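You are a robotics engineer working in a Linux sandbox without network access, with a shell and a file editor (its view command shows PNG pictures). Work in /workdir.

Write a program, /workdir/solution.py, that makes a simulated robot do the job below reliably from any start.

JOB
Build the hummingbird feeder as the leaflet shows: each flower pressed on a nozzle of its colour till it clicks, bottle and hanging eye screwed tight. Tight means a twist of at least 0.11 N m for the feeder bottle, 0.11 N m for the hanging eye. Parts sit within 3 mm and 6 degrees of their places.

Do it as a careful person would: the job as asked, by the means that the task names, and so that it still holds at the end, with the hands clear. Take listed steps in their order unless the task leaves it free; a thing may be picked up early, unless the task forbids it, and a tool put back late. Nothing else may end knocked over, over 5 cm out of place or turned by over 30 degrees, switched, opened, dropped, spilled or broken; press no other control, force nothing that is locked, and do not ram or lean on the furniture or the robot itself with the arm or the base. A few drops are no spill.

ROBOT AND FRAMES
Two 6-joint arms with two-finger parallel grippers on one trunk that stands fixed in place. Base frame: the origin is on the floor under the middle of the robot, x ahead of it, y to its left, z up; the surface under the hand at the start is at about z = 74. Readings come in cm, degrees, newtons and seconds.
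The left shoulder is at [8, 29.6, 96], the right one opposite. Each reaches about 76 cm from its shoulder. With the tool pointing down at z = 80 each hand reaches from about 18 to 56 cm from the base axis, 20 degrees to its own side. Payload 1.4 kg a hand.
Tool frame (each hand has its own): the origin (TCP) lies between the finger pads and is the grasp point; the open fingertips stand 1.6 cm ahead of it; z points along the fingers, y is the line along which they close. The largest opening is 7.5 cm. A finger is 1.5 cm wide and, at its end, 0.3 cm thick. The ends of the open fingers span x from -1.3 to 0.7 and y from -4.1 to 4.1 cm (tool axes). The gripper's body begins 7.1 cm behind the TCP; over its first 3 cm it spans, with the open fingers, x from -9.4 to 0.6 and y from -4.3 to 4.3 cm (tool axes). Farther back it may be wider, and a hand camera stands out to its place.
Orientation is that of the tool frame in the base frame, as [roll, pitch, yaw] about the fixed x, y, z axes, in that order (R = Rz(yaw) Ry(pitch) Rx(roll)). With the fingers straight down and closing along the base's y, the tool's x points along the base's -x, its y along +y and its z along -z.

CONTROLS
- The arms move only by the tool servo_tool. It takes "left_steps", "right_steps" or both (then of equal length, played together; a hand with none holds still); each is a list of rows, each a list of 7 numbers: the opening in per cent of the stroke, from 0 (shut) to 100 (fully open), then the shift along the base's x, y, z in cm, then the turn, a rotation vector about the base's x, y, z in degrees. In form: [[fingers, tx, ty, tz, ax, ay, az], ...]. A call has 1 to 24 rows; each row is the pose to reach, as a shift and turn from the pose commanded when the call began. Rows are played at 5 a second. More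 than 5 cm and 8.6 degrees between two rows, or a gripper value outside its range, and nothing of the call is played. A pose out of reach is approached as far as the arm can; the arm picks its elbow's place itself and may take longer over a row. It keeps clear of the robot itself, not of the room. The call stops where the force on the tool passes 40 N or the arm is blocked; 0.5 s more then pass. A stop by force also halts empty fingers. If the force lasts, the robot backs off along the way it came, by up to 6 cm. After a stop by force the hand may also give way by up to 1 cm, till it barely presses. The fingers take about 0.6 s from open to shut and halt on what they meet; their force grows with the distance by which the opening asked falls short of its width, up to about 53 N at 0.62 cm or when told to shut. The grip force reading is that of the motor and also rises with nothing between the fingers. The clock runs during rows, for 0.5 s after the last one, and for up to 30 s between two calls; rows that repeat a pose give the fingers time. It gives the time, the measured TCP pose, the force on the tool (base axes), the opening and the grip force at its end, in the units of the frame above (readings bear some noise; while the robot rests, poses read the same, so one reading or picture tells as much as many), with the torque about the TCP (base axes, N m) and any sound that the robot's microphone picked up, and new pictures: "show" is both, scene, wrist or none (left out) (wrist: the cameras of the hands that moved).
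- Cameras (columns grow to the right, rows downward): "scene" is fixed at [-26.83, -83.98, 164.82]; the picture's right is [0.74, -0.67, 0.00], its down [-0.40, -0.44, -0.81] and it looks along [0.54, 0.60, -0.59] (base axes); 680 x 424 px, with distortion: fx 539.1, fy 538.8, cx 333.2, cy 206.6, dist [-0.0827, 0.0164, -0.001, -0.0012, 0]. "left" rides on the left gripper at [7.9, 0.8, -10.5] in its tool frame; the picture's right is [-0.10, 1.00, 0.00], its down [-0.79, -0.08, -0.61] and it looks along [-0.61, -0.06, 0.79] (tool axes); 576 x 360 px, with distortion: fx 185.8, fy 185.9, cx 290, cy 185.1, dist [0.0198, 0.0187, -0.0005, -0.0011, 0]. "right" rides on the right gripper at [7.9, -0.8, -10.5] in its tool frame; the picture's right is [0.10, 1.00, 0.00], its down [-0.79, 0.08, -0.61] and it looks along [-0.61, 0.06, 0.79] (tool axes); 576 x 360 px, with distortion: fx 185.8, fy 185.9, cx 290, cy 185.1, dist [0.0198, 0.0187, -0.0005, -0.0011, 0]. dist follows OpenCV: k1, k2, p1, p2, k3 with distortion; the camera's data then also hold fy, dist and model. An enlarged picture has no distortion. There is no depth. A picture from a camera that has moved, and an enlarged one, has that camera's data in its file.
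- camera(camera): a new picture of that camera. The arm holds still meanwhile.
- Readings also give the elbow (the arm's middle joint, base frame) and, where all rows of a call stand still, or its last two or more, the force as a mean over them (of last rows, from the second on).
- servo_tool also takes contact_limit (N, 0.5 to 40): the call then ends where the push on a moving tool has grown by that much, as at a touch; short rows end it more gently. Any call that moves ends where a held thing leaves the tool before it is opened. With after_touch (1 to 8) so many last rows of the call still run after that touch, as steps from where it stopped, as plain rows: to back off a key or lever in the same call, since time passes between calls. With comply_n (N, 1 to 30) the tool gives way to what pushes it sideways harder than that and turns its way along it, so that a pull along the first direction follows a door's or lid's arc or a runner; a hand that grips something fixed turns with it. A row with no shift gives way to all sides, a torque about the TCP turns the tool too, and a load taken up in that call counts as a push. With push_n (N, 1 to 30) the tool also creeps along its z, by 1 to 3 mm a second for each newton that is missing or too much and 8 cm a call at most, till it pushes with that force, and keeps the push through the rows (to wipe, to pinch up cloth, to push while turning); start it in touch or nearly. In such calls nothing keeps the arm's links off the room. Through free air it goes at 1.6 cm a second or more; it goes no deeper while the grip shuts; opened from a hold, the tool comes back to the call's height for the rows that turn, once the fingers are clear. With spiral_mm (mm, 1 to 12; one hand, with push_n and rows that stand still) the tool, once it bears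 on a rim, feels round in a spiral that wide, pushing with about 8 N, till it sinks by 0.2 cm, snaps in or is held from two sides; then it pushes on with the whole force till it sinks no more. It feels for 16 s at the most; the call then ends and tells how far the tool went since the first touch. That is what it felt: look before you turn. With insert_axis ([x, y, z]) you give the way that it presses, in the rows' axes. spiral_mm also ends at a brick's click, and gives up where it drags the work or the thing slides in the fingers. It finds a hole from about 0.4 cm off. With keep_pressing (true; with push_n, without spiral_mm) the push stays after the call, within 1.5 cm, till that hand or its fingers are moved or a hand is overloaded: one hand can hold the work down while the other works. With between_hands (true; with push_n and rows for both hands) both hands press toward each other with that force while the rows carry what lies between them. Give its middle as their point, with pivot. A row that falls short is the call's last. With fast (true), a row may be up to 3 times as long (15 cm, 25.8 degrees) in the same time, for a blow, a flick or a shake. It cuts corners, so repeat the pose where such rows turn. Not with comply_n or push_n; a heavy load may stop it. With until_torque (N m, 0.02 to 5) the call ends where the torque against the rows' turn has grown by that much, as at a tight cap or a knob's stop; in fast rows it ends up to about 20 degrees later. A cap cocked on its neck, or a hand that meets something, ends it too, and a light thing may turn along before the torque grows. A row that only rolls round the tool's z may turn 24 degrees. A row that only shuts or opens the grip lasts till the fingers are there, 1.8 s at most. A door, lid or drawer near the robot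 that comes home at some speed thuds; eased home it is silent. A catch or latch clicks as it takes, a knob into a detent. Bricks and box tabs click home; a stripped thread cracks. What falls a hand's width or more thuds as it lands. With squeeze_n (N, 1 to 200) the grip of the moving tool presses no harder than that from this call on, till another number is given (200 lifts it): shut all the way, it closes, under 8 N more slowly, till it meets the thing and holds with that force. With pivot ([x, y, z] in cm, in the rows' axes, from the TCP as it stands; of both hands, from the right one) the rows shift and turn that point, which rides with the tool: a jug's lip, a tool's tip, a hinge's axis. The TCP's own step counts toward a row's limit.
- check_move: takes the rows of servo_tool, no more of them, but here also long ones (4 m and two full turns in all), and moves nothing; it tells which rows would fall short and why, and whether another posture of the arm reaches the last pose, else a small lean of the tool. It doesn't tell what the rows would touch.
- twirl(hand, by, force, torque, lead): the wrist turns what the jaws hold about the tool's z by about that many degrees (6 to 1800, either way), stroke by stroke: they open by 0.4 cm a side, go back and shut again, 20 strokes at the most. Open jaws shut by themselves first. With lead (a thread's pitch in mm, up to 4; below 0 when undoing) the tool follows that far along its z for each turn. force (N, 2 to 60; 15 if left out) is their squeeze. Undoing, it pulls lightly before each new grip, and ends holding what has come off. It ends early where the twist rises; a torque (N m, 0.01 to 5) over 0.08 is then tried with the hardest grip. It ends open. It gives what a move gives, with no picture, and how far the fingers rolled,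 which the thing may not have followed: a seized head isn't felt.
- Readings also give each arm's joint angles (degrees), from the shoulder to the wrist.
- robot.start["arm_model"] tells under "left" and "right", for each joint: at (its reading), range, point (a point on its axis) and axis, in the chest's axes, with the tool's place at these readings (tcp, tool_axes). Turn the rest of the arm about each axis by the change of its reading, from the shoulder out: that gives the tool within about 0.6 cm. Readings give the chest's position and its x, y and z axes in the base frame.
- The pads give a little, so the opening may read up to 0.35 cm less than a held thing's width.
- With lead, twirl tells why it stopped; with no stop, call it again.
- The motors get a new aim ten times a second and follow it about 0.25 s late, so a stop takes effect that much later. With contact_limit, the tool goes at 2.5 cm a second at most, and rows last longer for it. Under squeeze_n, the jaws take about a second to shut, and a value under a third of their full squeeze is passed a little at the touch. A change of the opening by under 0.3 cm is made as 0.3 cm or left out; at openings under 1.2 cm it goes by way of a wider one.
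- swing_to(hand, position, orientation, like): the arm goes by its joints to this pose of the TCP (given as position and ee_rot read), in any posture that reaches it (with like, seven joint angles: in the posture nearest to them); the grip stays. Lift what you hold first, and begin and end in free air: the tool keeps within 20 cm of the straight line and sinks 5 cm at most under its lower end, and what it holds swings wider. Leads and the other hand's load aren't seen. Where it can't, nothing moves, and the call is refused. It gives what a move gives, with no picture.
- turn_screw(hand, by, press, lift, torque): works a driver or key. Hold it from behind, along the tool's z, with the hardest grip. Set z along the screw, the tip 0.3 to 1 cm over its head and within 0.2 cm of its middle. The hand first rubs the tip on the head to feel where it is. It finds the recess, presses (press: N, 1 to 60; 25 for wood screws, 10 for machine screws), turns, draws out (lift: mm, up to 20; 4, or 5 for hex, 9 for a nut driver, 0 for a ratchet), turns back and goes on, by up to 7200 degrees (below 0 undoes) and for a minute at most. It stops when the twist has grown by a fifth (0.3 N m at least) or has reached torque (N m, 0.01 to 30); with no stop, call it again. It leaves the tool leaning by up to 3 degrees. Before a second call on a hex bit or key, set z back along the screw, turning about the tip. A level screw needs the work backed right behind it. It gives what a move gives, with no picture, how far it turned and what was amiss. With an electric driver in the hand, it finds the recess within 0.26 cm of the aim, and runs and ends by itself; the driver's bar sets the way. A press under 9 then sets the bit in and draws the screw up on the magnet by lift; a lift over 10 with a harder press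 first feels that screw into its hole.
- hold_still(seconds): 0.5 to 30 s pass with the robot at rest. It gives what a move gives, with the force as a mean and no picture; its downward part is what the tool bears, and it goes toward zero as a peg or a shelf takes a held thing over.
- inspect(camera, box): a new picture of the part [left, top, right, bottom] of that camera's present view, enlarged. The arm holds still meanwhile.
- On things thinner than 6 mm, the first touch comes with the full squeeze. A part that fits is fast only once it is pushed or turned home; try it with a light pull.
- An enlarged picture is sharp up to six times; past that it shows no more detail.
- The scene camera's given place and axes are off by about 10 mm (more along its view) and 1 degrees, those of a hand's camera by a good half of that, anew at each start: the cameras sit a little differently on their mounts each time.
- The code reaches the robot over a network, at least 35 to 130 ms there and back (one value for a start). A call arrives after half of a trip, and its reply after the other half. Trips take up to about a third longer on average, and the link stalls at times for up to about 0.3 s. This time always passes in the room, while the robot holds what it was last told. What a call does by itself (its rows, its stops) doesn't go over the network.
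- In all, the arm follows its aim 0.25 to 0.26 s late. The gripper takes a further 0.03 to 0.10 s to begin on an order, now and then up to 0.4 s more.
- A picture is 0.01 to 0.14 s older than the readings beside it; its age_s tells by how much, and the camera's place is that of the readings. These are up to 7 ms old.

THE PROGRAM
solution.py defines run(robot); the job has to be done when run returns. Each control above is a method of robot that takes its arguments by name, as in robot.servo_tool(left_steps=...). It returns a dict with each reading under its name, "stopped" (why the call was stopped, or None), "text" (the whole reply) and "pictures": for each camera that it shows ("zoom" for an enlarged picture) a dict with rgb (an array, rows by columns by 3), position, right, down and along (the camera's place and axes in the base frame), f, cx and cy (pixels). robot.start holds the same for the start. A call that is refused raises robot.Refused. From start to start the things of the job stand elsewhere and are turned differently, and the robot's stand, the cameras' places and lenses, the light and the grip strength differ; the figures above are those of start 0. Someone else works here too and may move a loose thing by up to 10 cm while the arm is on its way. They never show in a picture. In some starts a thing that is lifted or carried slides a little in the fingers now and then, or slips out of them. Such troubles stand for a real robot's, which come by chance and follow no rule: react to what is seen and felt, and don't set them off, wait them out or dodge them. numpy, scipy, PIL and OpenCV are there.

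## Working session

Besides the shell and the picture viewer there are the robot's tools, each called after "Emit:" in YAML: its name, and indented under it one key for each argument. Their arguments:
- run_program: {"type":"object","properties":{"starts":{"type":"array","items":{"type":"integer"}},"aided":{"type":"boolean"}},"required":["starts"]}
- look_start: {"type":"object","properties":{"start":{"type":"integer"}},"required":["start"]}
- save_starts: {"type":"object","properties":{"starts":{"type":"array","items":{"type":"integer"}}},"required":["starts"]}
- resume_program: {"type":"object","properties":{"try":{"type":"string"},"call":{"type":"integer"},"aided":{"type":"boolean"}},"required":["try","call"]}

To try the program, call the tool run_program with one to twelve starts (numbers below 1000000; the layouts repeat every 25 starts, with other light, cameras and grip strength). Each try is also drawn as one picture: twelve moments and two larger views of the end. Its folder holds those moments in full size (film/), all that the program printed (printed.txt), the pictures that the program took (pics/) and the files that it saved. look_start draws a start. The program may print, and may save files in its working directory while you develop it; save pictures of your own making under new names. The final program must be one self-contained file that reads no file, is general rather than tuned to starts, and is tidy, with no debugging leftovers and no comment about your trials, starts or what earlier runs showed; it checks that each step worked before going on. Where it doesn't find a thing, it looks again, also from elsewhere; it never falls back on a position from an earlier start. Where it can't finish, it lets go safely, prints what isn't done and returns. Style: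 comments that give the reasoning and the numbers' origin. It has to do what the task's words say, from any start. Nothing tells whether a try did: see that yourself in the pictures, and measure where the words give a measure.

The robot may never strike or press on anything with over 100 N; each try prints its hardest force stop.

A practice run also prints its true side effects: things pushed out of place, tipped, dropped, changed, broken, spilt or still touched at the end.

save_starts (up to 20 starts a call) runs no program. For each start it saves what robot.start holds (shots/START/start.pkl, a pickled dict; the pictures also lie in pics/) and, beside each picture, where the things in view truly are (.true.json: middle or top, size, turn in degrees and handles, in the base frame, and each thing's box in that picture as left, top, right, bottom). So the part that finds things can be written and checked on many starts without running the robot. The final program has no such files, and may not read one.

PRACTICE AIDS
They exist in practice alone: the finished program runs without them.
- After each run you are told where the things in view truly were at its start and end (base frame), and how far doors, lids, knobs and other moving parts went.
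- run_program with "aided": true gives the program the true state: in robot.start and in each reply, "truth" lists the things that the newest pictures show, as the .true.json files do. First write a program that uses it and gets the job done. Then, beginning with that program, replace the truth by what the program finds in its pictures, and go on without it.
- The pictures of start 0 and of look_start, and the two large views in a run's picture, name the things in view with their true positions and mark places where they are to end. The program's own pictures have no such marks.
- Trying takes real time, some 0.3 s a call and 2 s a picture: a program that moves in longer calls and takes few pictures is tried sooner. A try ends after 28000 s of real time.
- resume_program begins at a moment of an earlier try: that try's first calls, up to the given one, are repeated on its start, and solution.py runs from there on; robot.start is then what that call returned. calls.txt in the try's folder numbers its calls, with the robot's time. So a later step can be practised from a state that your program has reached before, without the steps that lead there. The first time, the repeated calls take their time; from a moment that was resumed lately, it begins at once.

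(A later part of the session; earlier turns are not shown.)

```bash
cd /workdir; cat src/80_assembly.py; cat dev/harness.py dev/h2.py
```

```text
# ------------------------------------------------------ building the feeder

# For each part on the feeder: the height of its seat on its host, how far above that it is clear
# of the host, and how far above it the post, nozzle or stem meets its hole. All from the shapes.
SEATS = {COVER: (2.62, 2.85, 2.8), YELLOW_FLOWER: (.4, .9, .86), WHITE_FLOWER: (.4, .9, .86), BOTTLE: (4.4, 1.1, 1.02),
         HOOD: (10.35, 6.3, 4.4), CUP: (13.75, 2.9, 2.8), EYE: (15.8, .85, .8)}
# Where the next tries aim if a part misses its hole: round the place where the hole was seen.
PECKS = [np.zeros(3)] * 2 + list(circle(0.16, 0, 5))
# The turn that takes each thread from its start to its stop.
THREADS = {BOTTLE: 900, EYE: 1090}
STROKE_ROLL = 106
# The twist in N m that counts as tight: the 0.11 asked for, and twice the error of its reading.
TIGHT = 0.15
TRIES = 8


class Assembly(Handling):

    def __init__(self, robot):
        super().__init__(robot)
        self.turned = {BOTTLE: 0, EYE: 0}
        self.running = {BOTTLE: [], EYE: []}

    def choose_site(self):
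        """The place for the feeder that has the fewest things in its way."""
        def cost(spot):
            crowd = sum(20 + max(0, SITE_RADIUS - gap) for gap in self.gaps_round(spot).values() if gap < SITE_RADIUS)
            return crowd + abs(self.right.distance(spot) - 33) + 0.5 * self.left.distance(spot)

        # Nearer than this, the command for a hard push on the near nozzles would lie in the platform.
        spots = grid(np.arange(30.5, 36), np.arange(-14, 0), [TABLE_Z])
        spots = spots[(np.abs(self.right.distance(spots) - 32.5) < 2.5) & (self.left.distance(spots) < 46.5)]
        self.site = min(spots, key=cost)

    def gaps_round(self, spot):
        return {t: length((apply(t.pose(), t.part.skin) - spot)[:, :2]).min() for t in self.things
                if t.known and t not in self.family(self.basin)}

    def place_basin(self):
        if self.site is None:
            self.choose_site()
        for _ in range(10):
            thing, gap = min(self.gaps_round(self.site).items(), key=lambda item: item[1])
            if gap < SITE_RADIUS - 1:
                self.fetch(thing, ('right',) if thing is self.bottle else tuple(SIDE))
        if length((self.basin.place - self.site)[:2]) > 1.5:
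            goal = Goal(None, spun(pose(self.site)))
            self.set_down(self.take(self.basin, goal), goal)
        if length((self.basin.place - self.site)[:2]) > 1.5:
            raise Trouble('the basin is not where it was to go')

    def goal_for(self, thing, host, places=((0, 0, 0),), **limits):
        """The goal of a part's seats on its host; a screwed part is brought to the start of its thread."""
        z, clear, catch = SEATS[thing.part]
        start = catch if thing.part in THREADS else 0
        seats = [seat for place in places for seat in spun(pose([*place[:2], z + start]), 10)]
        return Goal(host, seats, clear - start, **limits)

    def see_feeder(self, arm):
        """Measure the feeder and the held part together, from the hand and from the scene camera."""
        feeder, held = self.family(self.basin), [arm.held] if arm.held else []
        points = np.vstack([apply(t.pose(), t.part.skin) for t in feeder + held])
        seen = self.measure_all(self.picture(arm.camera), feeder + held)
        seen += self.measure_all(self.picture(self.scene, points), feeder + held)
        if not set(seen) & set(feeder):
            self.basin.found = False
            raise Trouble('the feeder is not where it was')
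        return seen

    def jostle(self, shift):
        """Allow for the feeder having slid on the table, and the cover on the basin."""
        self.basin.unsettle(on_table(shift, 0))
        if self.cover.parent is self.basin:
            self.cover.unsettle([.04, .04, 0, 0, 0, 8 * shift])

    def offset(self, arm, goal, seat):
        """Where the held part is from its seat."""
        return arm.held.place - goal.pose(seat)[:3, 3]

    def align(self, arm, goal, seat, aim):
        """Hold the part just clear of its host and right over its seat."""
        for k in range(5):
            self.see_feeder(arm)
            miss = length((self.offset(arm, goal, seat) - aim)[:2])
            if miss > 3:
                raise Trouble('the feeder stands otherwise than it did')
            if k and miss < 0.1:
                return
            arm.settle(shifted(self.holding(arm, goal, seat, goal.clear + 0.6), aim), -UP, 0.08)
            arm.refuge = arm.place + UP
            self.see_held(arm, 0.2)

    def thread_on(self, arm, goal, seat, lower):
        """Aim the held part at its post, nozzle or stem and `lower` it, until that says that it is on."""
        for aim in PECKS:
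            self.align(arm, goal, seat, aim)
            self.jostle(0.1)
            if lower(arm, goal, seat, aim):
                return
            arm.slide(self.holding(arm, goal, seat, goal.clear + 1))
            self.jostle(0.2)
            self.see_held(arm)
        raise Trouble(f'the {arm.held.name} does not find its hole')

    def leave(self, arm, goal, seat, sure=0.25):
        """Let go of a part whose height on its seat is known to within `sure`."""
        turn = rz(heading((inverse(goal.host.pose()) @ arm.held.pose())[:3, 0]))
        self.let_go(arm, goal.host, pose(seat[:3, 3], turn), [.06, .06, sure, 1, 1, 3])
        self.jostle(0.3)
        arm.withdraw()

    def height_of(self, arm, thing):
        """How far a part on the feeder is seen above its seat."""
        for _ in range(2):
            if thing in self.see_feeder(arm) + [thing for camera in (arm.camera, self.scene) if self.look(camera, thing)]:
                return thing.local()[2, 3] - SEATS[thing.part][0]
            thing.unsettle([.2, .2, .8, 4, 4, 15])
        thing.lose()
        raise Trouble(f'the {thing.name} is not on the feeder')

    def slip_on(self, arm, goal, seat, aim):
        catch = SEATS[arm.held.part][2]
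        arm.descend(shifted(self.holding(arm, goal, seat, catch - 1), aim), 0.3)
        if self.offset(arm, goal, seat)[2] > catch - 0.5:
            return False
        # From here the post or stem leads it.
        arm.descend(shifted(arm.pose(), (-0.2 - self.offset(arm, goal, seat)[2]) * UP), 0.5)
        return self.offset(arm, goal, seat)[2] < 0.6

    def stack(self, thing, host):
        """Lower the cover over the post, or the hood or the cup over the stem."""
        arm = max(self.arms, key=lambda arm: arm.place[0])
        if thing.parent is not host:
            goal = self.goal_for(thing, host, slants=(-22, 55))
            arm = self.take(thing, goal)
            seat = self.carry(arm, goal)
            self.thread_on(arm, goal, seat, self.slip_on)
            self.leave(arm, goal, seat)
        if abs(self.height_of(arm, thing)) > 0.35:
            raise Trouble(f'the {thing.name} is not down on its seat')

    def free_nozzles(self, part):
        taken = [flower.local()[:2, 3] for flower in self.flowers if flower.parent is self.cover]
        places = [nozzle_place(k) for k in range(part is WHITE_FLOWER, 6, 2)]
        return [place for place in places if all(length(place[:2] - other) > 2 for other in taken)]

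    def press_on(self, arm, goal, seat, aim):
        """Push the flower down its nozzle, harder and harder until it clicks; nothing else shows that it is fast."""
        arm.slide(shifted(self.holding(arm, goal, seat, 0.2), aim), 0.3, push=5)
        if self.offset(arm, goal, seat)[2] < 0.6:
            T = arm.pose()
            for push in (11, 17, 23, 29):
                if 'snap' not in arm.heard:
                    arm.slide(T, 0.5, push)
        return 'snap' in arm.heard

    def fit_flower(self, part, count):
        """Press flowers of one colour on their nozzles until `count` of them are on."""
        loose = [flower for flower in self.flowers if flower.part is part and flower.parent is None]
        if 3 - len(loose) >= count:
            return
        flower = min(loose, key=lambda flower: min(arm.distance(flower.place) for arm in self.arms))
        # Held at more of a slant, it would turn in the fingers when pressed.
        goal = self.goal_for(flower, self.cover, self.free_nozzles(part), slants=(-12, 22))
        arm = self.take(flower, goal)
        seat, arm.heard = self.carry(arm, goal), ''
        try:
            self.thread_on(arm, goal, seat, self.press_on)
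        finally:
            if 'snap' in arm.heard:
                self.leave(arm, goal, seat, 0.03)
        self.see_feeder(arm)

    def arc(self, arm, axis, until, step):
        """Joint readings that turn the upright tool about an upright axis as far as the roll `until`."""
        T, path = arm.pose(), []
        T = pose(axis) @ pose(R=turn_onto(T[:3, 2], -UP)) @ pose(-axis) @ T
        for k in range(40):
            q = arm.joints(pose(axis, rz(step * k)) @ pose(-axis) @ T)
            if k and (q[5] - until) * step > 0:
                break
            path.append(q)
        return path

    def regrip(self, arm, thing):
        """Take a part that sits on its thread from above, with the wrist turned far back."""
        def best_grasp():
            options = [(arm.joints(grasp.T)[5], grasp) for grasp in grasps(thing, [0])]
            return max((option for option in options if option[0] < STROKE_ROLL + 3), key=lambda option: option[0])

        roll, grasp = best_grasp()
        if length(arm.place - grasp.T[:3, 3]) > 1.2 or angle_between(arm.pose()[:3, 2], -UP) > 8:
            self.take_turn(arm)
            arm.opening = min(FULL_GAP, 2 * thing.part.radius + 1.8)
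            self.hover(arm, grasp)
        else:
            arm.grip(2 * thing.part.radius + 2.2)
            arm.follow(self.arc(arm, apply(thing.pose(), grasp.point), roll, 18), fast=True)
            self.measure_all(self.picture(arm.camera), self.family(thing))
            grasp = best_grasp()[1]
            arm.settle(shifted(grasp.T, 0.3 * UP), -UP, 0.15)
        self.close_on(arm, grasp)

    def stroke(self, arm, thing, host, push):
        """Turn a part clockwise as far as the wrist goes, and let go; returns the twists read."""
        if arm.held is None:
            self.regrip(arm, thing)
        twists = []
        try:
            path = self.arc(arm, apply(thing.pose(), GRIPS[thing.part][0][0] * UP), -STROKE_ROLL, -7)
            arm.follow(path[:1], 1, push)
            for first in range(1, len(path), 6):
                arm.follow(path[first:first + 6], 3, push)
                twists.append(arm.twist)
            self.turned[thing.part] += 7 * (len(path) - 1)
        finally:
            z, _, catch = SEATS[thing.part]
            z += catch * max(0, 1 - self.turned[thing.part] / THREADS[thing.part])
            turn = rz(heading((inverse(host.pose()) @ thing.pose())[:3, 0]))
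            self.let_go(arm, host, pose(z * UP, turn), [.03, .03, .15, .3, .3, 4])
            self.jostle(0.35)
        return twists

    def touch_on(self, arm, goal, seat, aim):
        """Set the part on the start of its thread, and see that it is there."""
        arm.descend(shifted(self.holding(arm, goal, seat, -0.4), aim), 0.25)
        self.see_held(arm, 0.5)
        self.see_feeder(arm)
        offset = self.offset(arm, goal, seat)
        return length(offset[:2]) < 0.2 and offset[2] < 0.3

    def start_thread(self, thing, host):
        """The bottle is turned in the grip that brings it; the lying eye can only be brought from the side."""
        self.turned[thing.part], self.running[thing.part] = 0, []
        limits = dict(slants=(-3, 3), sides=('right',), roll=STROKE_ROLL) if thing is self.bottle else dict(slants=(-88, 88))
        goal = self.goal_for(thing, host, **limits)
        arm = self.take(thing, goal)
        seat = self.carry(arm, goal)
        self.thread_on(arm, goal, seat, self.touch_on)
        if thing is self.eye:
            self.leave(arm, goal, seat, 0.1)
            self.height_of(arm, thing)

    def tighten(self, arm, thing, host):
        """Turn a part stroke by stroke; returns the twist that it took in the last one.

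        The feeder is held by its friction on the table alone, so it turns along once the thread is
        tight, at a twist that grows with the push: about 0.01 N m for each N. Nothing can strip.
        """
        part, twist = thing.part, 0.0
        while self.turned[part] < THREADS[part] - 60:
            early = self.turned[part] < THREADS[part] - 400
            self.running[part] += self.stroke(arm, thing, host, 10) * early
        for push in (18, 22, 26, 30):
            if twist < TIGHT:
                # What the joints' own friction adds to the reading is known from the easy turns.
                twist = np.median(self.stroke(arm, thing, host, push)) - np.median(self.running[part])
        return twist

    def screw(self, thing, host):
        """Screw the bottle on the post, or the eye on the stem."""
        arm, part = self.right, thing.part
        if thing.parent is not host:
            self.start_thread(thing, host)
        # From now on the feeder's turn on the table is not known, and no longer matters.
        for rider in self.flowers + [self.cover]:
            rider.tracked = False
        twist = self.tighten(arm, thing, host)
        arm.grip(2 * part.radius + 2.2)
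        arm.refuge = arm.place + GRIPS[part][0][3] * UP
        arm.withdraw()
        thing.unsettle([0, 0, .4, 0, 0, 0])
        height = self.height_of(arm, thing)
        if twist < TIGHT and height > SEATS[part][2] - 0.25:
            self.regrip(arm, thing)
            raise Trouble(f'the {thing.name} only spins on top of its thread')
        if twist < TIGHT or height > 0.35:
            raise Trouble(f'the {thing.name} takes {twist:.2f} N m and is {height:.1f} cm above its seat')

    def recover(self):
        """After a failure: hands back and empty, and every part found again."""
        for arm in self.arms:
            if arm.held is not None and arm.gap < EMPTY_GAP:
                arm.held.lose()
                arm.held = None
            if arm.refuge is not None:
                arm.relax()
                if arm.held is None:
                    arm.grip(max(arm.opening, arm.gap + 1.2, 3))
                arm.withdraw()
        for arm in self.arms:
            if arm.place[0] > 22:
                self.update(self.picture(arm.camera))
        for arm in self.arms:
            if arm.held is not None:
                self.sweep(self.scene)
                self.put_away(arm)
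        self.hunt()

    def put_away(self, arm):
        """Put the held thing on the table, as upright as the grip allows."""
        thing = arm.held
        for rest in steady_rests(thing.part):
            goal = self.berths(thing, rest)
            if self.choose_seat(arm, thing, thing.local(), arm.gap, goal):
                return self.set_down(arm, goal, rest)
        raise Trouble(f'no place is found for the {thing.name}')

    def steps(self):
        """The leaflet's steps, in its order."""
        flowers = [(f'{part.name} {k + 1}', self.fit_flower, part, k + 1) for part in (YELLOW_FLOWER, WHITE_FLOWER) for k in range(3)]
        return [('finding the parts', self.survey), ('basin', self.place_basin), ('cover', self.stack, self.cover, self.basin), *flowers,
                ('bottle', self.screw, self.bottle, self.basin), ('hood', self.stack, self.hood, self.bottle),
                ('ant cup', self.stack, self.cup, self.bottle), ('hanging eye', self.screw, self.eye, self.bottle)]

    def attempt(self, name, step, *arguments):
        """Do a step, trying again after each failure; false if it cannot be done."""
        for tries in range(TRIES):
            self.whim = 4.0 * tries
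            try:
                if tries:
                    self.recover()
                step(*arguments)
                return True
            except Trouble as trouble:
                print(f'{name}: {trouble}')
        return False

    def clear_hands(self):
        for arm in sorted(self.arms, key=lambda arm: -arm.place[0]):
            self.park(arm)


def run(robot):
    job = Assembly(robot)
    steps = job.steps()
    while steps and job.attempt(*steps[0]):
        steps.pop(0)
    job.attempt('clearing the hands', job.clear_hands)
    print('Not done: ' + ', '.join(step[0] for step in steps) if steps else 'The feeder is built.')


# ================= development harness (never part of the final program) =================
import pickle, time, os, traceback, sys
np.set_printoptions(precision=2, suppress=True, linewidth=200)
PARTS={'basin':BASIN,'cover':COVER,'hood':HOOD,'bottle':BOTTLE,'cup':CUP,'eye':EYE,'dish':DISH}
def true_part(t):
    n=t['name'].split()[-1]
    if n=='flower': return WHITE_FLOWER if 'white' in t['name'] else YELLOW_FLOWER
    return PARTS.get(n)
def true_pose(t):
    n=t['name'].split()[-1]
    R=rz(t['yaw']-(90 if n=='eye' else 18 if n=='flower' else 0))@ry(t['tilt'])
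    return pose(np.array(t['centre'])-R@[0,0,t['size'][2]/2],R)
class Tap:
    def __init__(s,robot,n=0): s.r,s.start,s.n,s.truth,s.clock,s.last=robot,robot.start,n,robot.start.get('truth'),0,robot.start
    def __getattr__(s,name):
        if name.startswith('__') or name=='r': raise AttributeError(name)
        if name=='Refused': return s.r.Refused
        f=getattr(s.r,name)
        def call(**kw):
            t=time.time(); r=f(**kw); s.n+=1; STAT[name]=STAT.get(name,np.zeros(2))+[1,time.time()-t]
            if r.get('truth'): s.truth=r['truth']
            s.clock=r.get('clock',s.clock); s.last=r if 'left_force' in r or 'right_force' in r else s.last
            extra={k:v for k,v in r.items() if not k.startswith(('left_','right_','chest','clock','pictures','text','truth','stopped','taken')) and 'times; it' not in k and 'joints allow' not in k}
            if name in('twirl','hold_still'):
                h=kw.get('hand','right'); print(f'   [{s.n}]',{k:v for k,v in kw.items() if 'steps' not in k},'z',r[h+'_position'][2],'F',r[h+'_force'],'T',r[h+'_torque'],'gap',r[h+'_finger_gap'],r[h+'_finger_force'])
            if r.get('stopped') or extra: print(f'   [{s.n}] {name}',r.get('stopped'),extra)
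            return r
        return call
    def __getstate__(s): return dict(n=s.n)
STAT={}; LAGS=[]; SHOTS=[]; VERBOSE=[True]; TRACE=[True]
def overlay(view,fits,label):
    k=2 if view.focal[0]<300 else 1
    im=cv2.resize(view.raw[...,::-1],None,fx=k,fy=k,interpolation=cv2.INTER_CUBIC)
    for U,ok in fits:
        for u,o in zip(U,ok): cv2.circle(im,(int(((u[0]+.5)*k-.5)*16),int(((u[1]+.5)*k-.5)*16)),14,(0,255,0) if o else (255,0,255),-1,cv2.LINE_AA,4)
    cv2.putText(im,label,(4,16),0,.55,(0,255,255),1); return im
def install(tap):
    os.makedirs('ov',exist_ok=True)
    v0=View.__init__; f0=Fit.__init__
    def vinit(s,picture,camera):
        v0(s,picture,camera); s.raw=picture['rgb']; s.picture=picture; s.n=tap.n; s.marks=[]
    def finit(s,view,solids,about,expected,doubt,others,seen=None):
        t=time.time(); f0(s,view,solids,about,expected,doubt,others,seen); STAT['fit']=STAT.get('fit',np.zeros(2))+[1,time.time()-t]
        name=next((p.name for p in (*PARTS.values(),YELLOW_FLOWER,WHITE_FLOWER) if p.solids is solids),'fingers')
        if s.count and seen is None and view.camera.name and sys._getframe(1).f_code.co_name=='match': SHOTS.append(dict(n=view.n,cam=view.camera.name,C=view.T.copy(),name=name,expected=expected,doubt=doubt,T=s.T,quality=s.quality,count=s.count,about=about,others=[(next((p.name for p in (*PARTS.values(),YELLOW_FLOWER,WHITE_FLOWER) if p.solids is b),None) or [(type(k).__name__,k.colour,getattr(k,'corners',None),getattr(k,'profile',None),getattr(k,'T',None)) for k in b],T) for b,T in others]))
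        quiet=sys._getframe(1).f_code.co_name=='fit_near'
        if s.count and not quiet:
            o=s.outline()
            if len(o):
                U=view.pixels(apply(s.T,o.local)); E,w=o.edges(U,2.); view.marks.append((U,(length(E-U)<s.tolerance*1.3)&(w>.3)))
                cv2.imwrite(f'ov/{view.n:04d}.jpg',overlay(view,view.marks,f'{view.n} {view.camera.name}'))
        if VERBOSE[0] and not quiet: print(f'      fit[{view.n}] {view.camera.name} {name} n{s.count} q{s.quality:.2f} s{s.surprise:.1f} d{s.change} sd{np.sqrt(np.diag(doubt))[:3]} -> {np.sqrt(np.diag(s.covariance))[:3] if s.count else 0}')
    s0=Arm.send
    def send(s,poses,ways=0,**o):
        s0(s,poses,ways,**o); r=tap.last; LAGS.append((tap.n,s.side,s.q,s.command,s.aim,ways,s.slack.copy(),sys._getframe(1).f_locals.get('push','x'),sys._getframe(2).f_code.co_name))
        if TRACE[0]:
            h=s.side; d=change_between(poses[-1],forward(h,s.q))
            print(f'   [{tap.n}] {h[0]} n{len(poses)} at{s.place} off{d[:3]} F{r[h+"_force"]} T{r[h+"_torque"]} g{s.gap}',o or '',r.get('heard') or '')
    Arm.send=send
    r0=Bench.route
    def route(s,arm,T,w):
        t=time.time(); way=r0(s,arm,T,w); STAT['route']=STAT.get('route',np.zeros(2))+[1,time.time()-t]
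        if way is None or len(way)>1: print('   route',w,round(time.time()-t,1),way and (len(way),[forward(arm.side,q)[:3,3].astype(int).tolist() for q in way[::5]]))
        return way
    Bench.route=route
    View.__init__=vinit; Fit.__init__=finit
def seed(job,tap,noise=.7):
    """start from the truth, blurred"""
    rng=np.random.default_rng(0); free=[t for t in job.things if not t.known]
    for t in tap.truth:
        part=true_part(t)
        if part is None:
            continue
        if any(k.part is part and k.known and length(k.middle-t['centre'])<3.5 for k in job.things): continue
        th=next((k for k in free if k.part is part),None)
        if th: free.remove(th); th.put(None,shifted(true_pose(t),np.r_[rng.normal(size=2)*noise,0]),on_table(1.,6) if part is not EYE else [1,1,.05,2,2,6])
def compare(job,tap):
    for t in tap.truth:
        part=true_part(t); c=[k for k in job.things if k.part is part and k.known]
        if c:
            k=min(c,key=lambda k:length(k.middle-t['centre'])); print('   ',k.name,'true',t['centre'],t['yaw'],t['tilt'],'err',k.middle-apply(true_pose(t),k.about),'axis',round(angle_between(k.pose()[:3,2],true_pose(t)[:3,2]),1))
def show_truth(tap,*names):
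    print('   truth:','; '.join(f"{t['name']} {t['centre']} y{t['yaw']} t{t['tilt']}" for t in tap.truth or [] if any(n in t['name'] for n in names)))
def snap(job,tap,label,camera=None,points=None):
    v=job.picture(camera or job.scene,points); cv2.imwrite(f'ov/{v.n:04d}.jpg',overlay(v,[],f'{v.n} {label}')); return v
def freeze(job):
    for v in job.lenses.values(): v.rgb=v.tints=v.raw=None
    for a in job.arms: a.reply={k:v for k,v in a.reply.items() if k!='pictures'}
def state_of(job):
    def ref(o): return None if o is None else ('arm',o.side) if isinstance(o,Arm) else ('thing',job.things.index(o))
    def plain(o): return {k:v for k,v in vars(o).items() if k in('q','opening','slack','bias','way','command','aim','gap','T','own','rests')}
    return dict(x=job.beliefs.x,P=job.beliefs.P,scene=job.scene.T,extra={k:v for k,v in vars(job).items() if isinstance(v,(int,float,bool,str,np.ndarray))},
        arms=[(plain(a),a.camera.T,ref(a.held)) for a in job.arms],things=[(plain(t),ref(t.parent),{k:v for k,v in vars(t).items() if isinstance(v,(int,float,bool))}) for t in job.things])
def restore(job,S):
    def deref(r): return None if r is None else getattr(job,r[1]) if r[0]=='arm' else job.things[r[1]]
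    job.beliefs.x,job.beliefs.P,job.scene.T=S['x'],S['P'],S['scene']
    if len(S['things'])==12: job.dish.own=job.beliefs.add(np.zeros(6))
    pass; vars(job).update(S['extra'])
    for a,(d,T,h) in zip(job.arms,S['arms']): vars(a).update(d); a.aim=d.get('aim',a.q); a.camera.T=T; a.held=deref(h)
    for t,(d,p,e) in zip(job.things,S['things']): vars(t).update(d); vars(t).update(e); t.parent=deref(p); t.T=np.eye(4) if t.T is None else t.T
def checkpoint(job,tap,name):
    S=state_of(job); S['n']=tap.n; S['pictures']=job.first_pictures
    pickle.dump(S,open(f'cp_{name}.pkl','wb')); print(f'CHECKPOINT {name} call {tap.n} clock {tap.clock}')
def begin(robot,cls,resume=None):
    tap=Tap(robot); install(tap)
    if resume:
        S=pickle.load(open(resume,'rb')); tap.start=dict(robot.start); tap.start['pictures']=S['pictures']; tap.n=S['n']
        for side in SIDE:
            for k,v in (('_torque',[0,0,0]),('_ee_rot',[180,0,180]),('_position',[30,20*SIDE[side],96]),('_finger_gap',7.5)): tap.start.setdefault(side+k,v)
    job=cls(tap); job.first_pictures=tap.start['pictures']
    if resume: restore(job,S)
    return job,tap
def run(robot):
    import sys
    t=time.time(); out=sys.stdout; sys.stdout=open('log.txt','w',buffering=1); err=''
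    try: experiment(robot)
    except Exception: err=traceback.format_exc()[-900:]; print(err)
    print('stat',{k:v.round().tolist() for k,v in STAT.items()},'real',round(time.time()-t))
    pickle.dump([k for k in SHOTS if k['count']],open('shots.pkl','wb'))
    pickle.dump(LAGS,open('lags.pkl','wb'))
    sys.stdout=out; print(err or ''.join(open('log.txt').readlines()[-2:]))

# ---- whole-job harness
import io
class Pk(pickle.Pickler):
    def persistent_id(s,o):
        if isinstance(o,Tap): return ('tap',)
        if isinstance(o,Part): return ('g',next(k for k,v in globals().items() if v is o))
        if isinstance(o,type) and globals().get(o.__name__) is o and o.__name__!='Rotation': return ('g',o.__name__)
        if isinstance(o,np.ndarray):
            if o is STANDING: return ('g','STANDING')
            if o.ndim==3 and o.size>10000: return ('none',)
class Un(pickle.Unpickler):
    def persistent_load(s,p): return s.tap if p[0]=='tap' else None if p[0]=='none' else globals()[p[1]]
def save_job(job,tap,name,left):
    with open(f'cp_{name.replace(" ","_")}.pkl','wb') as f: Pk(f).dump((job,tap.n,left))
def load_job(path,tap):
    u=Un(open(path,'rb')); u.tap=tap; job,n,left=u.load()
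    if tap is not None: tap.n=n
    return job,left
def truth_of(tap,thing):
    c=[t for t in tap.truth or [] if true_part(t) is thing.part]
    return min(c,key=lambda t:length(thing.middle-t['centre'])) if c else None
def rel_err(tap,a,b):
    ta,tb=truth_of(tap,a),truth_of(tap,b)
    if not(ta and tb): return ''
    A,B=true_pose(ta),true_pose(tb)
    return f'err{(a.place-b.place)-(A[:3,3]-B[:3,3])} tilt{ta["tilt"]}'
def trace(cls,name,after=None):
    f=getattr(cls,name)
    def g(s,*a,**k):
        tap=s.robot; desc=' '.join(getattr(x,'name',None) or getattr(x,'side',None) or (f'{x.thing.name} slant{x.slant:.0f} tilt{angle_between(x.T[:3,2],-UP):.0f} at{x.T[:3,3].round().astype(int)}' if isinstance(x,Grasp) else '') for x in a)
        if after is None: print(f'  [{tap.n}] {name} {desc}')
        r=f(s,*a,**k)
        if after: print(f'  [{tap.n}] {name} {desc}',after(s,tap,r,*a))
        return r
    setattr(cls,name,g)
def instrument():
    for n in('pick','fetch','draw','recover','put_away','regrip'): trace(Assembly,n)
    trace(Assembly,'close_on',lambda s,tap,r,arm,g:f'gap {arm.gap}')
    trace(Assembly,'carry',lambda s,tap,r,arm,g:f'q{arm.q.round().astype(int)} tilt{angle_between(arm.pose()[:3,2],-UP):.0f} slid{s.beliefs.x[arm.held.own]}')
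    trace(Assembly,'align',lambda s,tap,r,arm,goal,seat,*a:f'off{s.offset(arm,goal,seat)} '+rel_err(tap,arm.held,goal.host))
    for n in('slip_on','press_on','touch_on'): trace(Assembly,n,lambda s,tap,r,arm,goal,seat,aim:f'{r} off{s.offset(arm,goal,seat)} F{tap.last[arm.side+"_force"]} '+(rel_err(tap,arm.held,goal.host) if arm.held.part in THREADS else ''))
    trace(Assembly,'tighten',lambda s,tap,r,*a:f'twist {r:.3f}')
    f0=Bench.turn_cover
    def tc(s,v):
        r=f0(s,v)
        if r: print('  cover turned',v.n)
        return r
    Bench.turn_cover=tc
    trace(Assembly,'height_of',lambda s,tap,r,arm,t:f'{r:.2f} '+rel_err(tap,t,t.parent))
    trace(Assembly,'set_down',lambda s,tap,r,*a:'')
    trace(Assembly,'stroke',lambda s,tap,r,arm,thing,host,push:f'push{push} {r} z{arm.place[2]:.2f} {s.turned[BOTTLE]}/{s.turned[EYE]}')
def whole(robot,resume=None,stop=None):
    tap=Tap(robot); install(tap); instrument()
    if resume: job,left=load_job(resume,tap)
    else: job=Assembly(tap); left=len(job.steps())
    steps=job.steps()[-left:]
    while steps:
        name=steps[0][0]; print('STEP',name,'call',tap.n,'clock',tap.clock)
        if not job.attempt(*steps[0]): break
        steps.pop(0); save_job(job,tap,name,len(steps)); print('DONE',name,'call',tap.n)
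        if name.startswith('find') and tap.truth: compare(job,tap)
        if name==stop: break
    else: job.attempt('clearing the hands',job.clear_hands)
    job.picture(job.scene,apply(job.basin.pose(),grid([-9,9],[-9,9],[0,25])))
    print('END left:',[s[0] for s in steps],'calls',tap.n,'clock',tap.clock)
```

```bash
cd /workdir; cat dev/sm dev/lg; dev/sm 030_start80 420 170 | head -70
```

```text
#!/bin/bash
# sm RUN [from-pattern]: the steps without fits and moves
cut -c1-${3:-190} /workdir/runs/$1*/log.txt | grep -v "^      fit\|^   \[[0-9]*\] [lr] n\|^   route\|^DONE" | sed -n "/${2:-STEP}/,\$p"
#!/bin/bash
# lg RUN [grep -v pattern]
cut -c1-${3:-200} /workdir/runs/$1*/log.txt | grep -v "${2:-^$}"
```

```bash
cd /workdir; grep -n "STEP hanging" runs/030_start83/log.txt; dev/sm 030_start83 600 170 | head -60
```

```text
1219:STEP hanging eye call 599 clock 830.3
```

```bash
cd /workdir; dev/sm 030_start80 "STEP bottle" 170 | head -60; echo ......; dev/sm 030_start83 "STEP hanging" 170 | head -60
```

```text
STEP bottle call 348 clock 529.9
  [348] fetch bottle 
  [348] pick right bottle slant52 tilt39 at[41  8 77]
bottle: the bottle is not where it was
  [355] recover 
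  [356] fetch bottle 
  [356] pick right bottle slant-59 tilt31 at[42 -2 77]
  [364] close_on right bottle slant-59 tilt30 at[42 -2 77] gap 5.51
  [369] carry right  q[-28  56  86  79  42 -34] tilt59 slid[-0.06  0.01  0.11 -0.04  0.36 -0.06]
  [376] set_down right   
  [376] pick right bottle slant0 tilt0 at[ 38 -32  84]
  [385] close_on right bottle slant0 tilt0 at[ 38 -32  84] gap 5.47
  [390] carry right  q[ 51  11 106  58  -2  98] tilt1 slid[-0.01  0.02  0.04 -0.51 -0.02 -0.  ]
  [405] align right    off[-0.02 -0.07  0.54] err[-0.3   0.22 -0.24] tilt0
  [409] touch_on right    True off[-0.16  0.1  -0.27] F[0.7, 0.4, 2.1] err[-0.12  0.28 -0.35] tilt1
  [418] stroke right bottle basin  push10 [0.07, 0.06, 0.02, 0.11, 0.06, 0.05] z89.37 217/0
  [418] regrip right bottle
  [424] close_on right bottle slant-0 tilt0 at[30 -8 89] gap 5.44
  [433] stroke right bottle basin  push10 [0.08, 0.06, 0.09, 0.09, 0.08, 0.1] z89.08 441/0
  [433] regrip right bottle
  [441] close_on right bottle slant-0 tilt0 at[30 -8 89] gap 5.44
  [450] stroke right bottle basin  push10 [0.02, 0.07, 0.04, 0.09, 0.06, 0.06] z88.87 665/0
  [450] regrip right bottle
  [457] close_on right bottle slant0 tilt0 at[30 -8 89] gap 5.44
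  [466] stroke right bottle basin  push10 [0.01, 0.04, 0.1, 0.08, 0.08, 0.08] z88.51 889/0
  [466] regrip right bottle
  [475] close_on right bottle slant0 tilt0 at[30 -8 89] gap 5.51
  [483] stroke right bottle basin  push18 [0.2, 0.24, 0.27, 0.31, 0.2] z88.55 1099/0
  [483] tighten right bottle basin twist 0.175
bottle: the feeder is not where it was
  [487] recover 
bottle: the right hand did not get where it should
  [581] recover 
   [673] servo_tool None {'right hand out of reach, approached as far as the arm can': 'row 18 (row 18: joint 4 at its end (1 is at the shoulder); short by 2.1 cm and 3.0
bottle: the right hand did not get where it should
  [673] recover 
bottle: the right hand did not get where it should
  [767] recover 
bottle: the right hand did not get where it should
  [861] recover 
bottle: the right hand did not get where it should
  [954] recover 
bottle: the right hand did not get where it should
END left: ['bottle', 'hood', 'ant cup', 'hanging eye'] calls 1049 clock 1175.5
stat {'route': [114.0, 4.0], 'servo_tool': [393.0, 1225.0], 'inspect': [540.0, 516.0], 'fit': [4119.0, 207.0], 'camera': [116.0, 89.0]} real 2131
......
STEP hanging eye call 599 clock 830.3
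  [599] pick right hanging eye slant-58 tilt48 at[ 40 -45  76]
  [607] close_on right hanging eye slant-58 tilt49 at[ 40 -45  76] gap 2.23
  [612] carry right  q[ 71  25 102  75 -53  65] tilt57 slid[-0.02 -0.02  0.13 -0.74  0.98 -1.  ]
  [620] align right    off[ 0.01 -0.03  0.48] err[-0.16 -0.26 -0.12] tilt0
  [625] touch_on right    True off[-0.04 -0.05 -0.2 ] F[0.7, 1.1, 0.8] err[-0.19 -0.21 -0.2 ] tilt0
  [632] height_of right hanging eye 0.69 err[-0.1  -0.23 -0.11] tilt0
  [632] regrip right hanging eye
   [633] servo_tool None {'right hand out of reach, approached as far as the arm can': 'row 19 (row 19: joint 4 at its end (1 is at the shoulder); short by 0.7 cm and 4.0
hanging eye: the right hand did not get where it should
  [633] recover 
  [634] regrip right hanging eye
   [635] servo_tool None {'right hand out of reach, approached as far as the arm can': 'row 5 (row 5: joint 4 at its end (1 is at the shoulder); short by 0.7 cm and 2.0 d
   [638] servo_tool None {'right hand out of reach, approached as far as the arm can': 'row 2 (row 2: joint 4 at its end (1 is at the shoulder); short by 0.8 cm and 1.0 d
   [640] servo_tool None {'right hand out of reach, approached as far as the arm can': 'row 1 (row 1: joint 4 at its end (1 is at the shoulder); short by 1.0 cm and 1.0 d
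   [642] servo_tool None {'right hand out of reach, approached as far as the arm can': 'row 1 (row 1: joint 4 at its end (1 is at the shoulder); short by 0.4 cm and 1.0 d
   [643] servo_tool None {'right hand out of reach, approached as far as the arm can': 'row 1 (row 1: joint 4 at its end (1 is at the shoulder); short by 0.4 cm and 1.0 d
   [645] servo_tool None {'right hand out of reach, approached as far as the arm can': 'row 1 (row 1: joint 4 at its end (1 is at the shoulder); short by 1.1 cm and 3.0 d
   [647] servo_tool None {'right hand out of reach, approached as far as the arm can': 'row 1 (row 1: joint 4 at its end (1 is at the shoulder); short by 0.5 cm and 1.0 d
   [648] servo_tool None {'right hand out of reach, approached as far as the arm can': 'row 1 (row 1: joint 4 at its end (1 is at the shoulder); short by 0.6 cm and 1.0 d
   [650] servo_tool None {'right hand out of reach, approached as far as the arm can': 'row 1 (row 1: joint 4 at its end (1 is at the shoulder); short by 1.0 cm and 1.0 d
  [652] close_on right hanging eye slant-0 tilt0 at[30 -8 98] gap 0.78
  [658] stroke right hanging eye bottle  push10 [0.09, 0.07, 0.06] z97.97 1071/126
  [658] regrip right hanging eye
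  [664] close_on right hanging eye slant-0 tilt0 at[30 -8 98] gap 0.78
  [672] stroke right hanging eye bottle  push10 [0.07, 0.05, 0.02, 0.06, 0.05] z97.74 1071/308
  [672] regrip right hanging eye
  [679] close_on right hanging eye slant-0 tilt0 at[30 -8 98] gap 0.78
  [687] stroke right hanging eye bottle  push10 [0.07, 0.08, 0.1, 0.07, 0.04] z97.77 1071/490
  [687] regrip right hanging eye
  [693] close_on right hanging eye slant-0 tilt0 at[30 -8 98] gap 0.78
  [701] stroke right hanging eye bottle  push10 [0.07, 0.07, 0.04, 0.06, 0.09] z97.70 1071/672
  [701] regrip right hanging eye
  [707] close_on right hanging eye slant-0 tilt0 at[30 -8 98] gap 0.78
  [715] stroke right hanging eye bottle  push10 [0.06, 0.11, 0.04, 0.05, 0.11] z97.53 1071/847
  [715] regrip right hanging eye
hanging eye: the fingers met something beside the hanging eye
  [721] recover 
  [725] regrip right hanging eye
  [732] close_on right hanging eye slant-0 tilt0 at[30 -8 98] gap 0.78
  [740] stroke right hanging eye bottle  push10 [0.04, 0.01, 0.09, 0.12, 0.08] z97.50 1071/1029
  [740] regrip right hanging eye
  [746] close_on right hanging eye slant-0 tilt0 at[31 -8 97] gap 0.78
  [754] stroke right hanging eye bottle  push10 [0.07, 0.17, 0.17, 0.15, 0.13] z97.24 1071/1211
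  [754] regrip right hanging eye
  [762] close_on right hanging eye slant-0 tilt0 at[30 -8 97] gap 0.78
  [770] stroke right hanging eye bottle  push18 [0.3, 0.25, 0.28, 0.22, 0.31] z97.04 1071/1393
  [770] tighten right hanging eye bottle twist 0.210
  [776] height_of right hanging eye 0.01 err[-0.09 -0.19  0.01] tilt0
END left: [] calls 778 clock 1109.9
stat {'route': [60.0, 5.0], 'servo_tool': [523.0, 2100.0], 'inspect': [164.0, 158.0], 'fit': [967.0, 58.0], 'camera': [91.0, 78.0]} real 2436
```

```bash
cd /workdir; grep -n "^  \[475\] close_on" runs/030_start80/log.txt; sed -n '/^  \[466\] regrip/,/^  \[487\] recover/p' runs/030_start80/log.txt | cut -c1-200 | head -70; cat dev/ov
```

```text
1018:  [475] close_on right bottle slant0 tilt0 at[30 -8 89] gap 5.51
  [466] regrip right bottle
   [467] r n3 at[28.95 -6.96 88.52] off[ 0.08 -0.02  0.36] F[-3.1, -2.5, -0.1] T[0.0, -0.06, -0.01] g7.49  
   [468] r n13 at[30.25 -7.97 88.77] off[ 0.22  0.04 -0.03] F[3.8, 5.2, -0.3] T[0.0, -0.04, -0.06] g7.49 {'fast': True} 
      fit[469] right basin n241 q0.74 s0.4 d[ 0.01  0.13  0.01 -0.06  0.03 -0.  ] sd[0.39 0.39 0.14] -> [0.02 0.02 0.04]
      fit[469] right bottle n70 q0.89 s1.1 d[-0.07  0.06 -0.07 -0.03 -0.04  0.  ] sd[0.09 0.09 0.17] -> [0.04 0.04 0.07]
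   [470] r n5 at[29.56 -7.7  88.88] off[0.39 0.01 0.79] F[-0.1, 0.5, 1.5] T[-0.07, 0.03, -0.03] g7.49  
   [471] r n5 at[29.67 -7.36 88.84] off[0.49 0.25 0.77] F[0.7, -0.8, 1.4] T[-0.02, -0.01, 0.01] g7.49  
   [472] r n5 at[29.59 -7.31 88.87] off[0.46 0.39 0.81] F[0.2, 0.3, 1.9] T[-0.08, -0.01, 0.0] g7.49  
   [473] r n5 at[29.49 -7.7  88.66] off[0.38 0.07 0.6 ] F[-0.7, 0.3, 1.6] T[-0.07, -0.01, 0.0] g7.49  
   [474] r n2 at[29.5  -7.59 88.56] off[0.38 0.14 0.75] F[-0.5, -0.4, 1.9] T[-0.04, 0.01, -0.01] g7.49  
   [475] r n3 at[29.56 -7.55 88.46] off[0.44 0.18 0.66] F[-0.5, -1.8, 2.2] T[0.03, -0.05, 0.0] g5.51 {'squeeze_n': 40} 
  [475] close_on right bottle slant0 tilt0 at[30 -8 89] gap 5.51
   [476] r n7 at[29.24 -7.52 88.23] off[3.39 2.09 4.23] F[-1.6, -2.6, 17.7] T[0.37, -0.06, 0.04] g5.51  
   [477] r n9 at[29.38 -7.04 88.24] off[1.78 1.15 3.46] F[-2.3, -1.1, 14.6] T[-0.08, -0.24, 0.2] g5.51  
   [478] r n7 at[29.42 -7.25 88.25] off[0.85 0.64 3.34] F[-2.7, -1.6, 15.1] T[-0.15, 0.05, 0.24] g5.51  
   [479] r n8 at[29.07 -7.45 88.23] off[0.42 1.26 3.09] F[0.9, 2.5, 16.6] T[-0.08, 0.03, 0.27] g5.51  
   [480] r n7 at[28.96 -7.39 88.24] off[0.76 2.3  3.18] F[2.9, 2.3, 15.9] T[-0.12, 0.0, 0.31] g5.51  
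   [481] r n7 at[28.75 -7.37 88.21] off[1.96 3.09 3.39] F[1.9, 1.9, 16.4] T[-0.01, -0.39, 0.2] g5.51  
   [482] r n3 at[29.07 -7.09 88.55] off[ 0.28 -0.04  0.36] F[-0.5, -1.4, -0.7] T[0.02, -0.07, -0.07] g5.51  
   [483] r n3 at[29.05 -7.09 88.55] off[ 0.26 -0.03  0.36] F[-1.4, -1.1, -0.5] T[0.03, -0.08, 0.01] g6.7  
  [483] stroke right bottle basin  push18 [0.2, 0.24, 0.27, 0.31, 0.2] z88.55 1099/0
  [483] tighten right bottle basin twist 0.175
   [484] r n3 at[28.96 -7.07 88.53] off[ 0.17 -0.01  0.34] F[-1.0, -1.0, -0.4] T[0.05, -0.05, -0.05] g7.49  
   [485] r n5 at[29.06 -6.88 92.35] off[ 0.01 -0.16 -0.54] F[0.0, 0.2, -2.3] T[0.03, -0.08, -0.02] g7.49  
      fit[486] right basin n290 q0.48 s1.7 d[-0.57 -0.05  0.13 -0.02  0.16 -0.  ] sd[0.4  0.41 0.15] -> [0.02 0.02 0.05]
      fit[486] right bottle n75 q0.51 s1.2 d[-0.41 -0.09 -0.11 -0.21  0.21 -0.  ] sd[0.4  0.4  0.45] -> [0.05 0.08 0.16]
      fit[487] scene basin n0 q0.00 s0.0 d[0. 0. 0. 0. 0. 0.] sd[0.38 0.47 0.21] -> 0
      fit[487] scene bottle n0 q0.00 s0.0 d[0. 0. 0. 0. 0. 0.] sd[0.38 0.47 0.47] -> 0
bottle: the feeder is not where it was
  [487] recover 
#!/usr/bin/env python3
# ov RUN cols width call numbers or ranges...
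import sys,glob,cv2,os
sys.path.insert(0,'/workdir/dev')
from mont import mont
run=sorted(glob.glob(f'/workdir/runs/{sys.argv[1]}*'))[-1];cols,w=int(sys.argv[2]),int(sys.argv[3]);ims=[]
fs=sorted(glob.glob(run+'/ov/*.jpg'))
for a in sys.argv[4:]:
    lo,hi=map(int,(a+'-'+a).split('-')[:2])
    for f in fs:
        if lo<=int(os.path.basename(f)[:4])<=hi:
            im=cv2.imread(f);ims.append(cv2.resize(im,(w,int(w*.625)),interpolation=cv2.INTER_AREA))
print(len(ims),[os.path.basename(f)[:4] for f in fs][-60:] if not ims else '');mont(ims,cols,'/workdir/pics/a.png')
```

```bash
cd /workdir; dev/ov 030_start80 2 600 469 486 487 488; ls runs/030_start80/pics | sed -n '1,5p'; ls runs/030_start80/pics | grep -E "^(48[5-9]|49[0-2])"
```

```text
3 
000_left.json
000_left.png
000_right.json
000_right.png
000_scene.json
```

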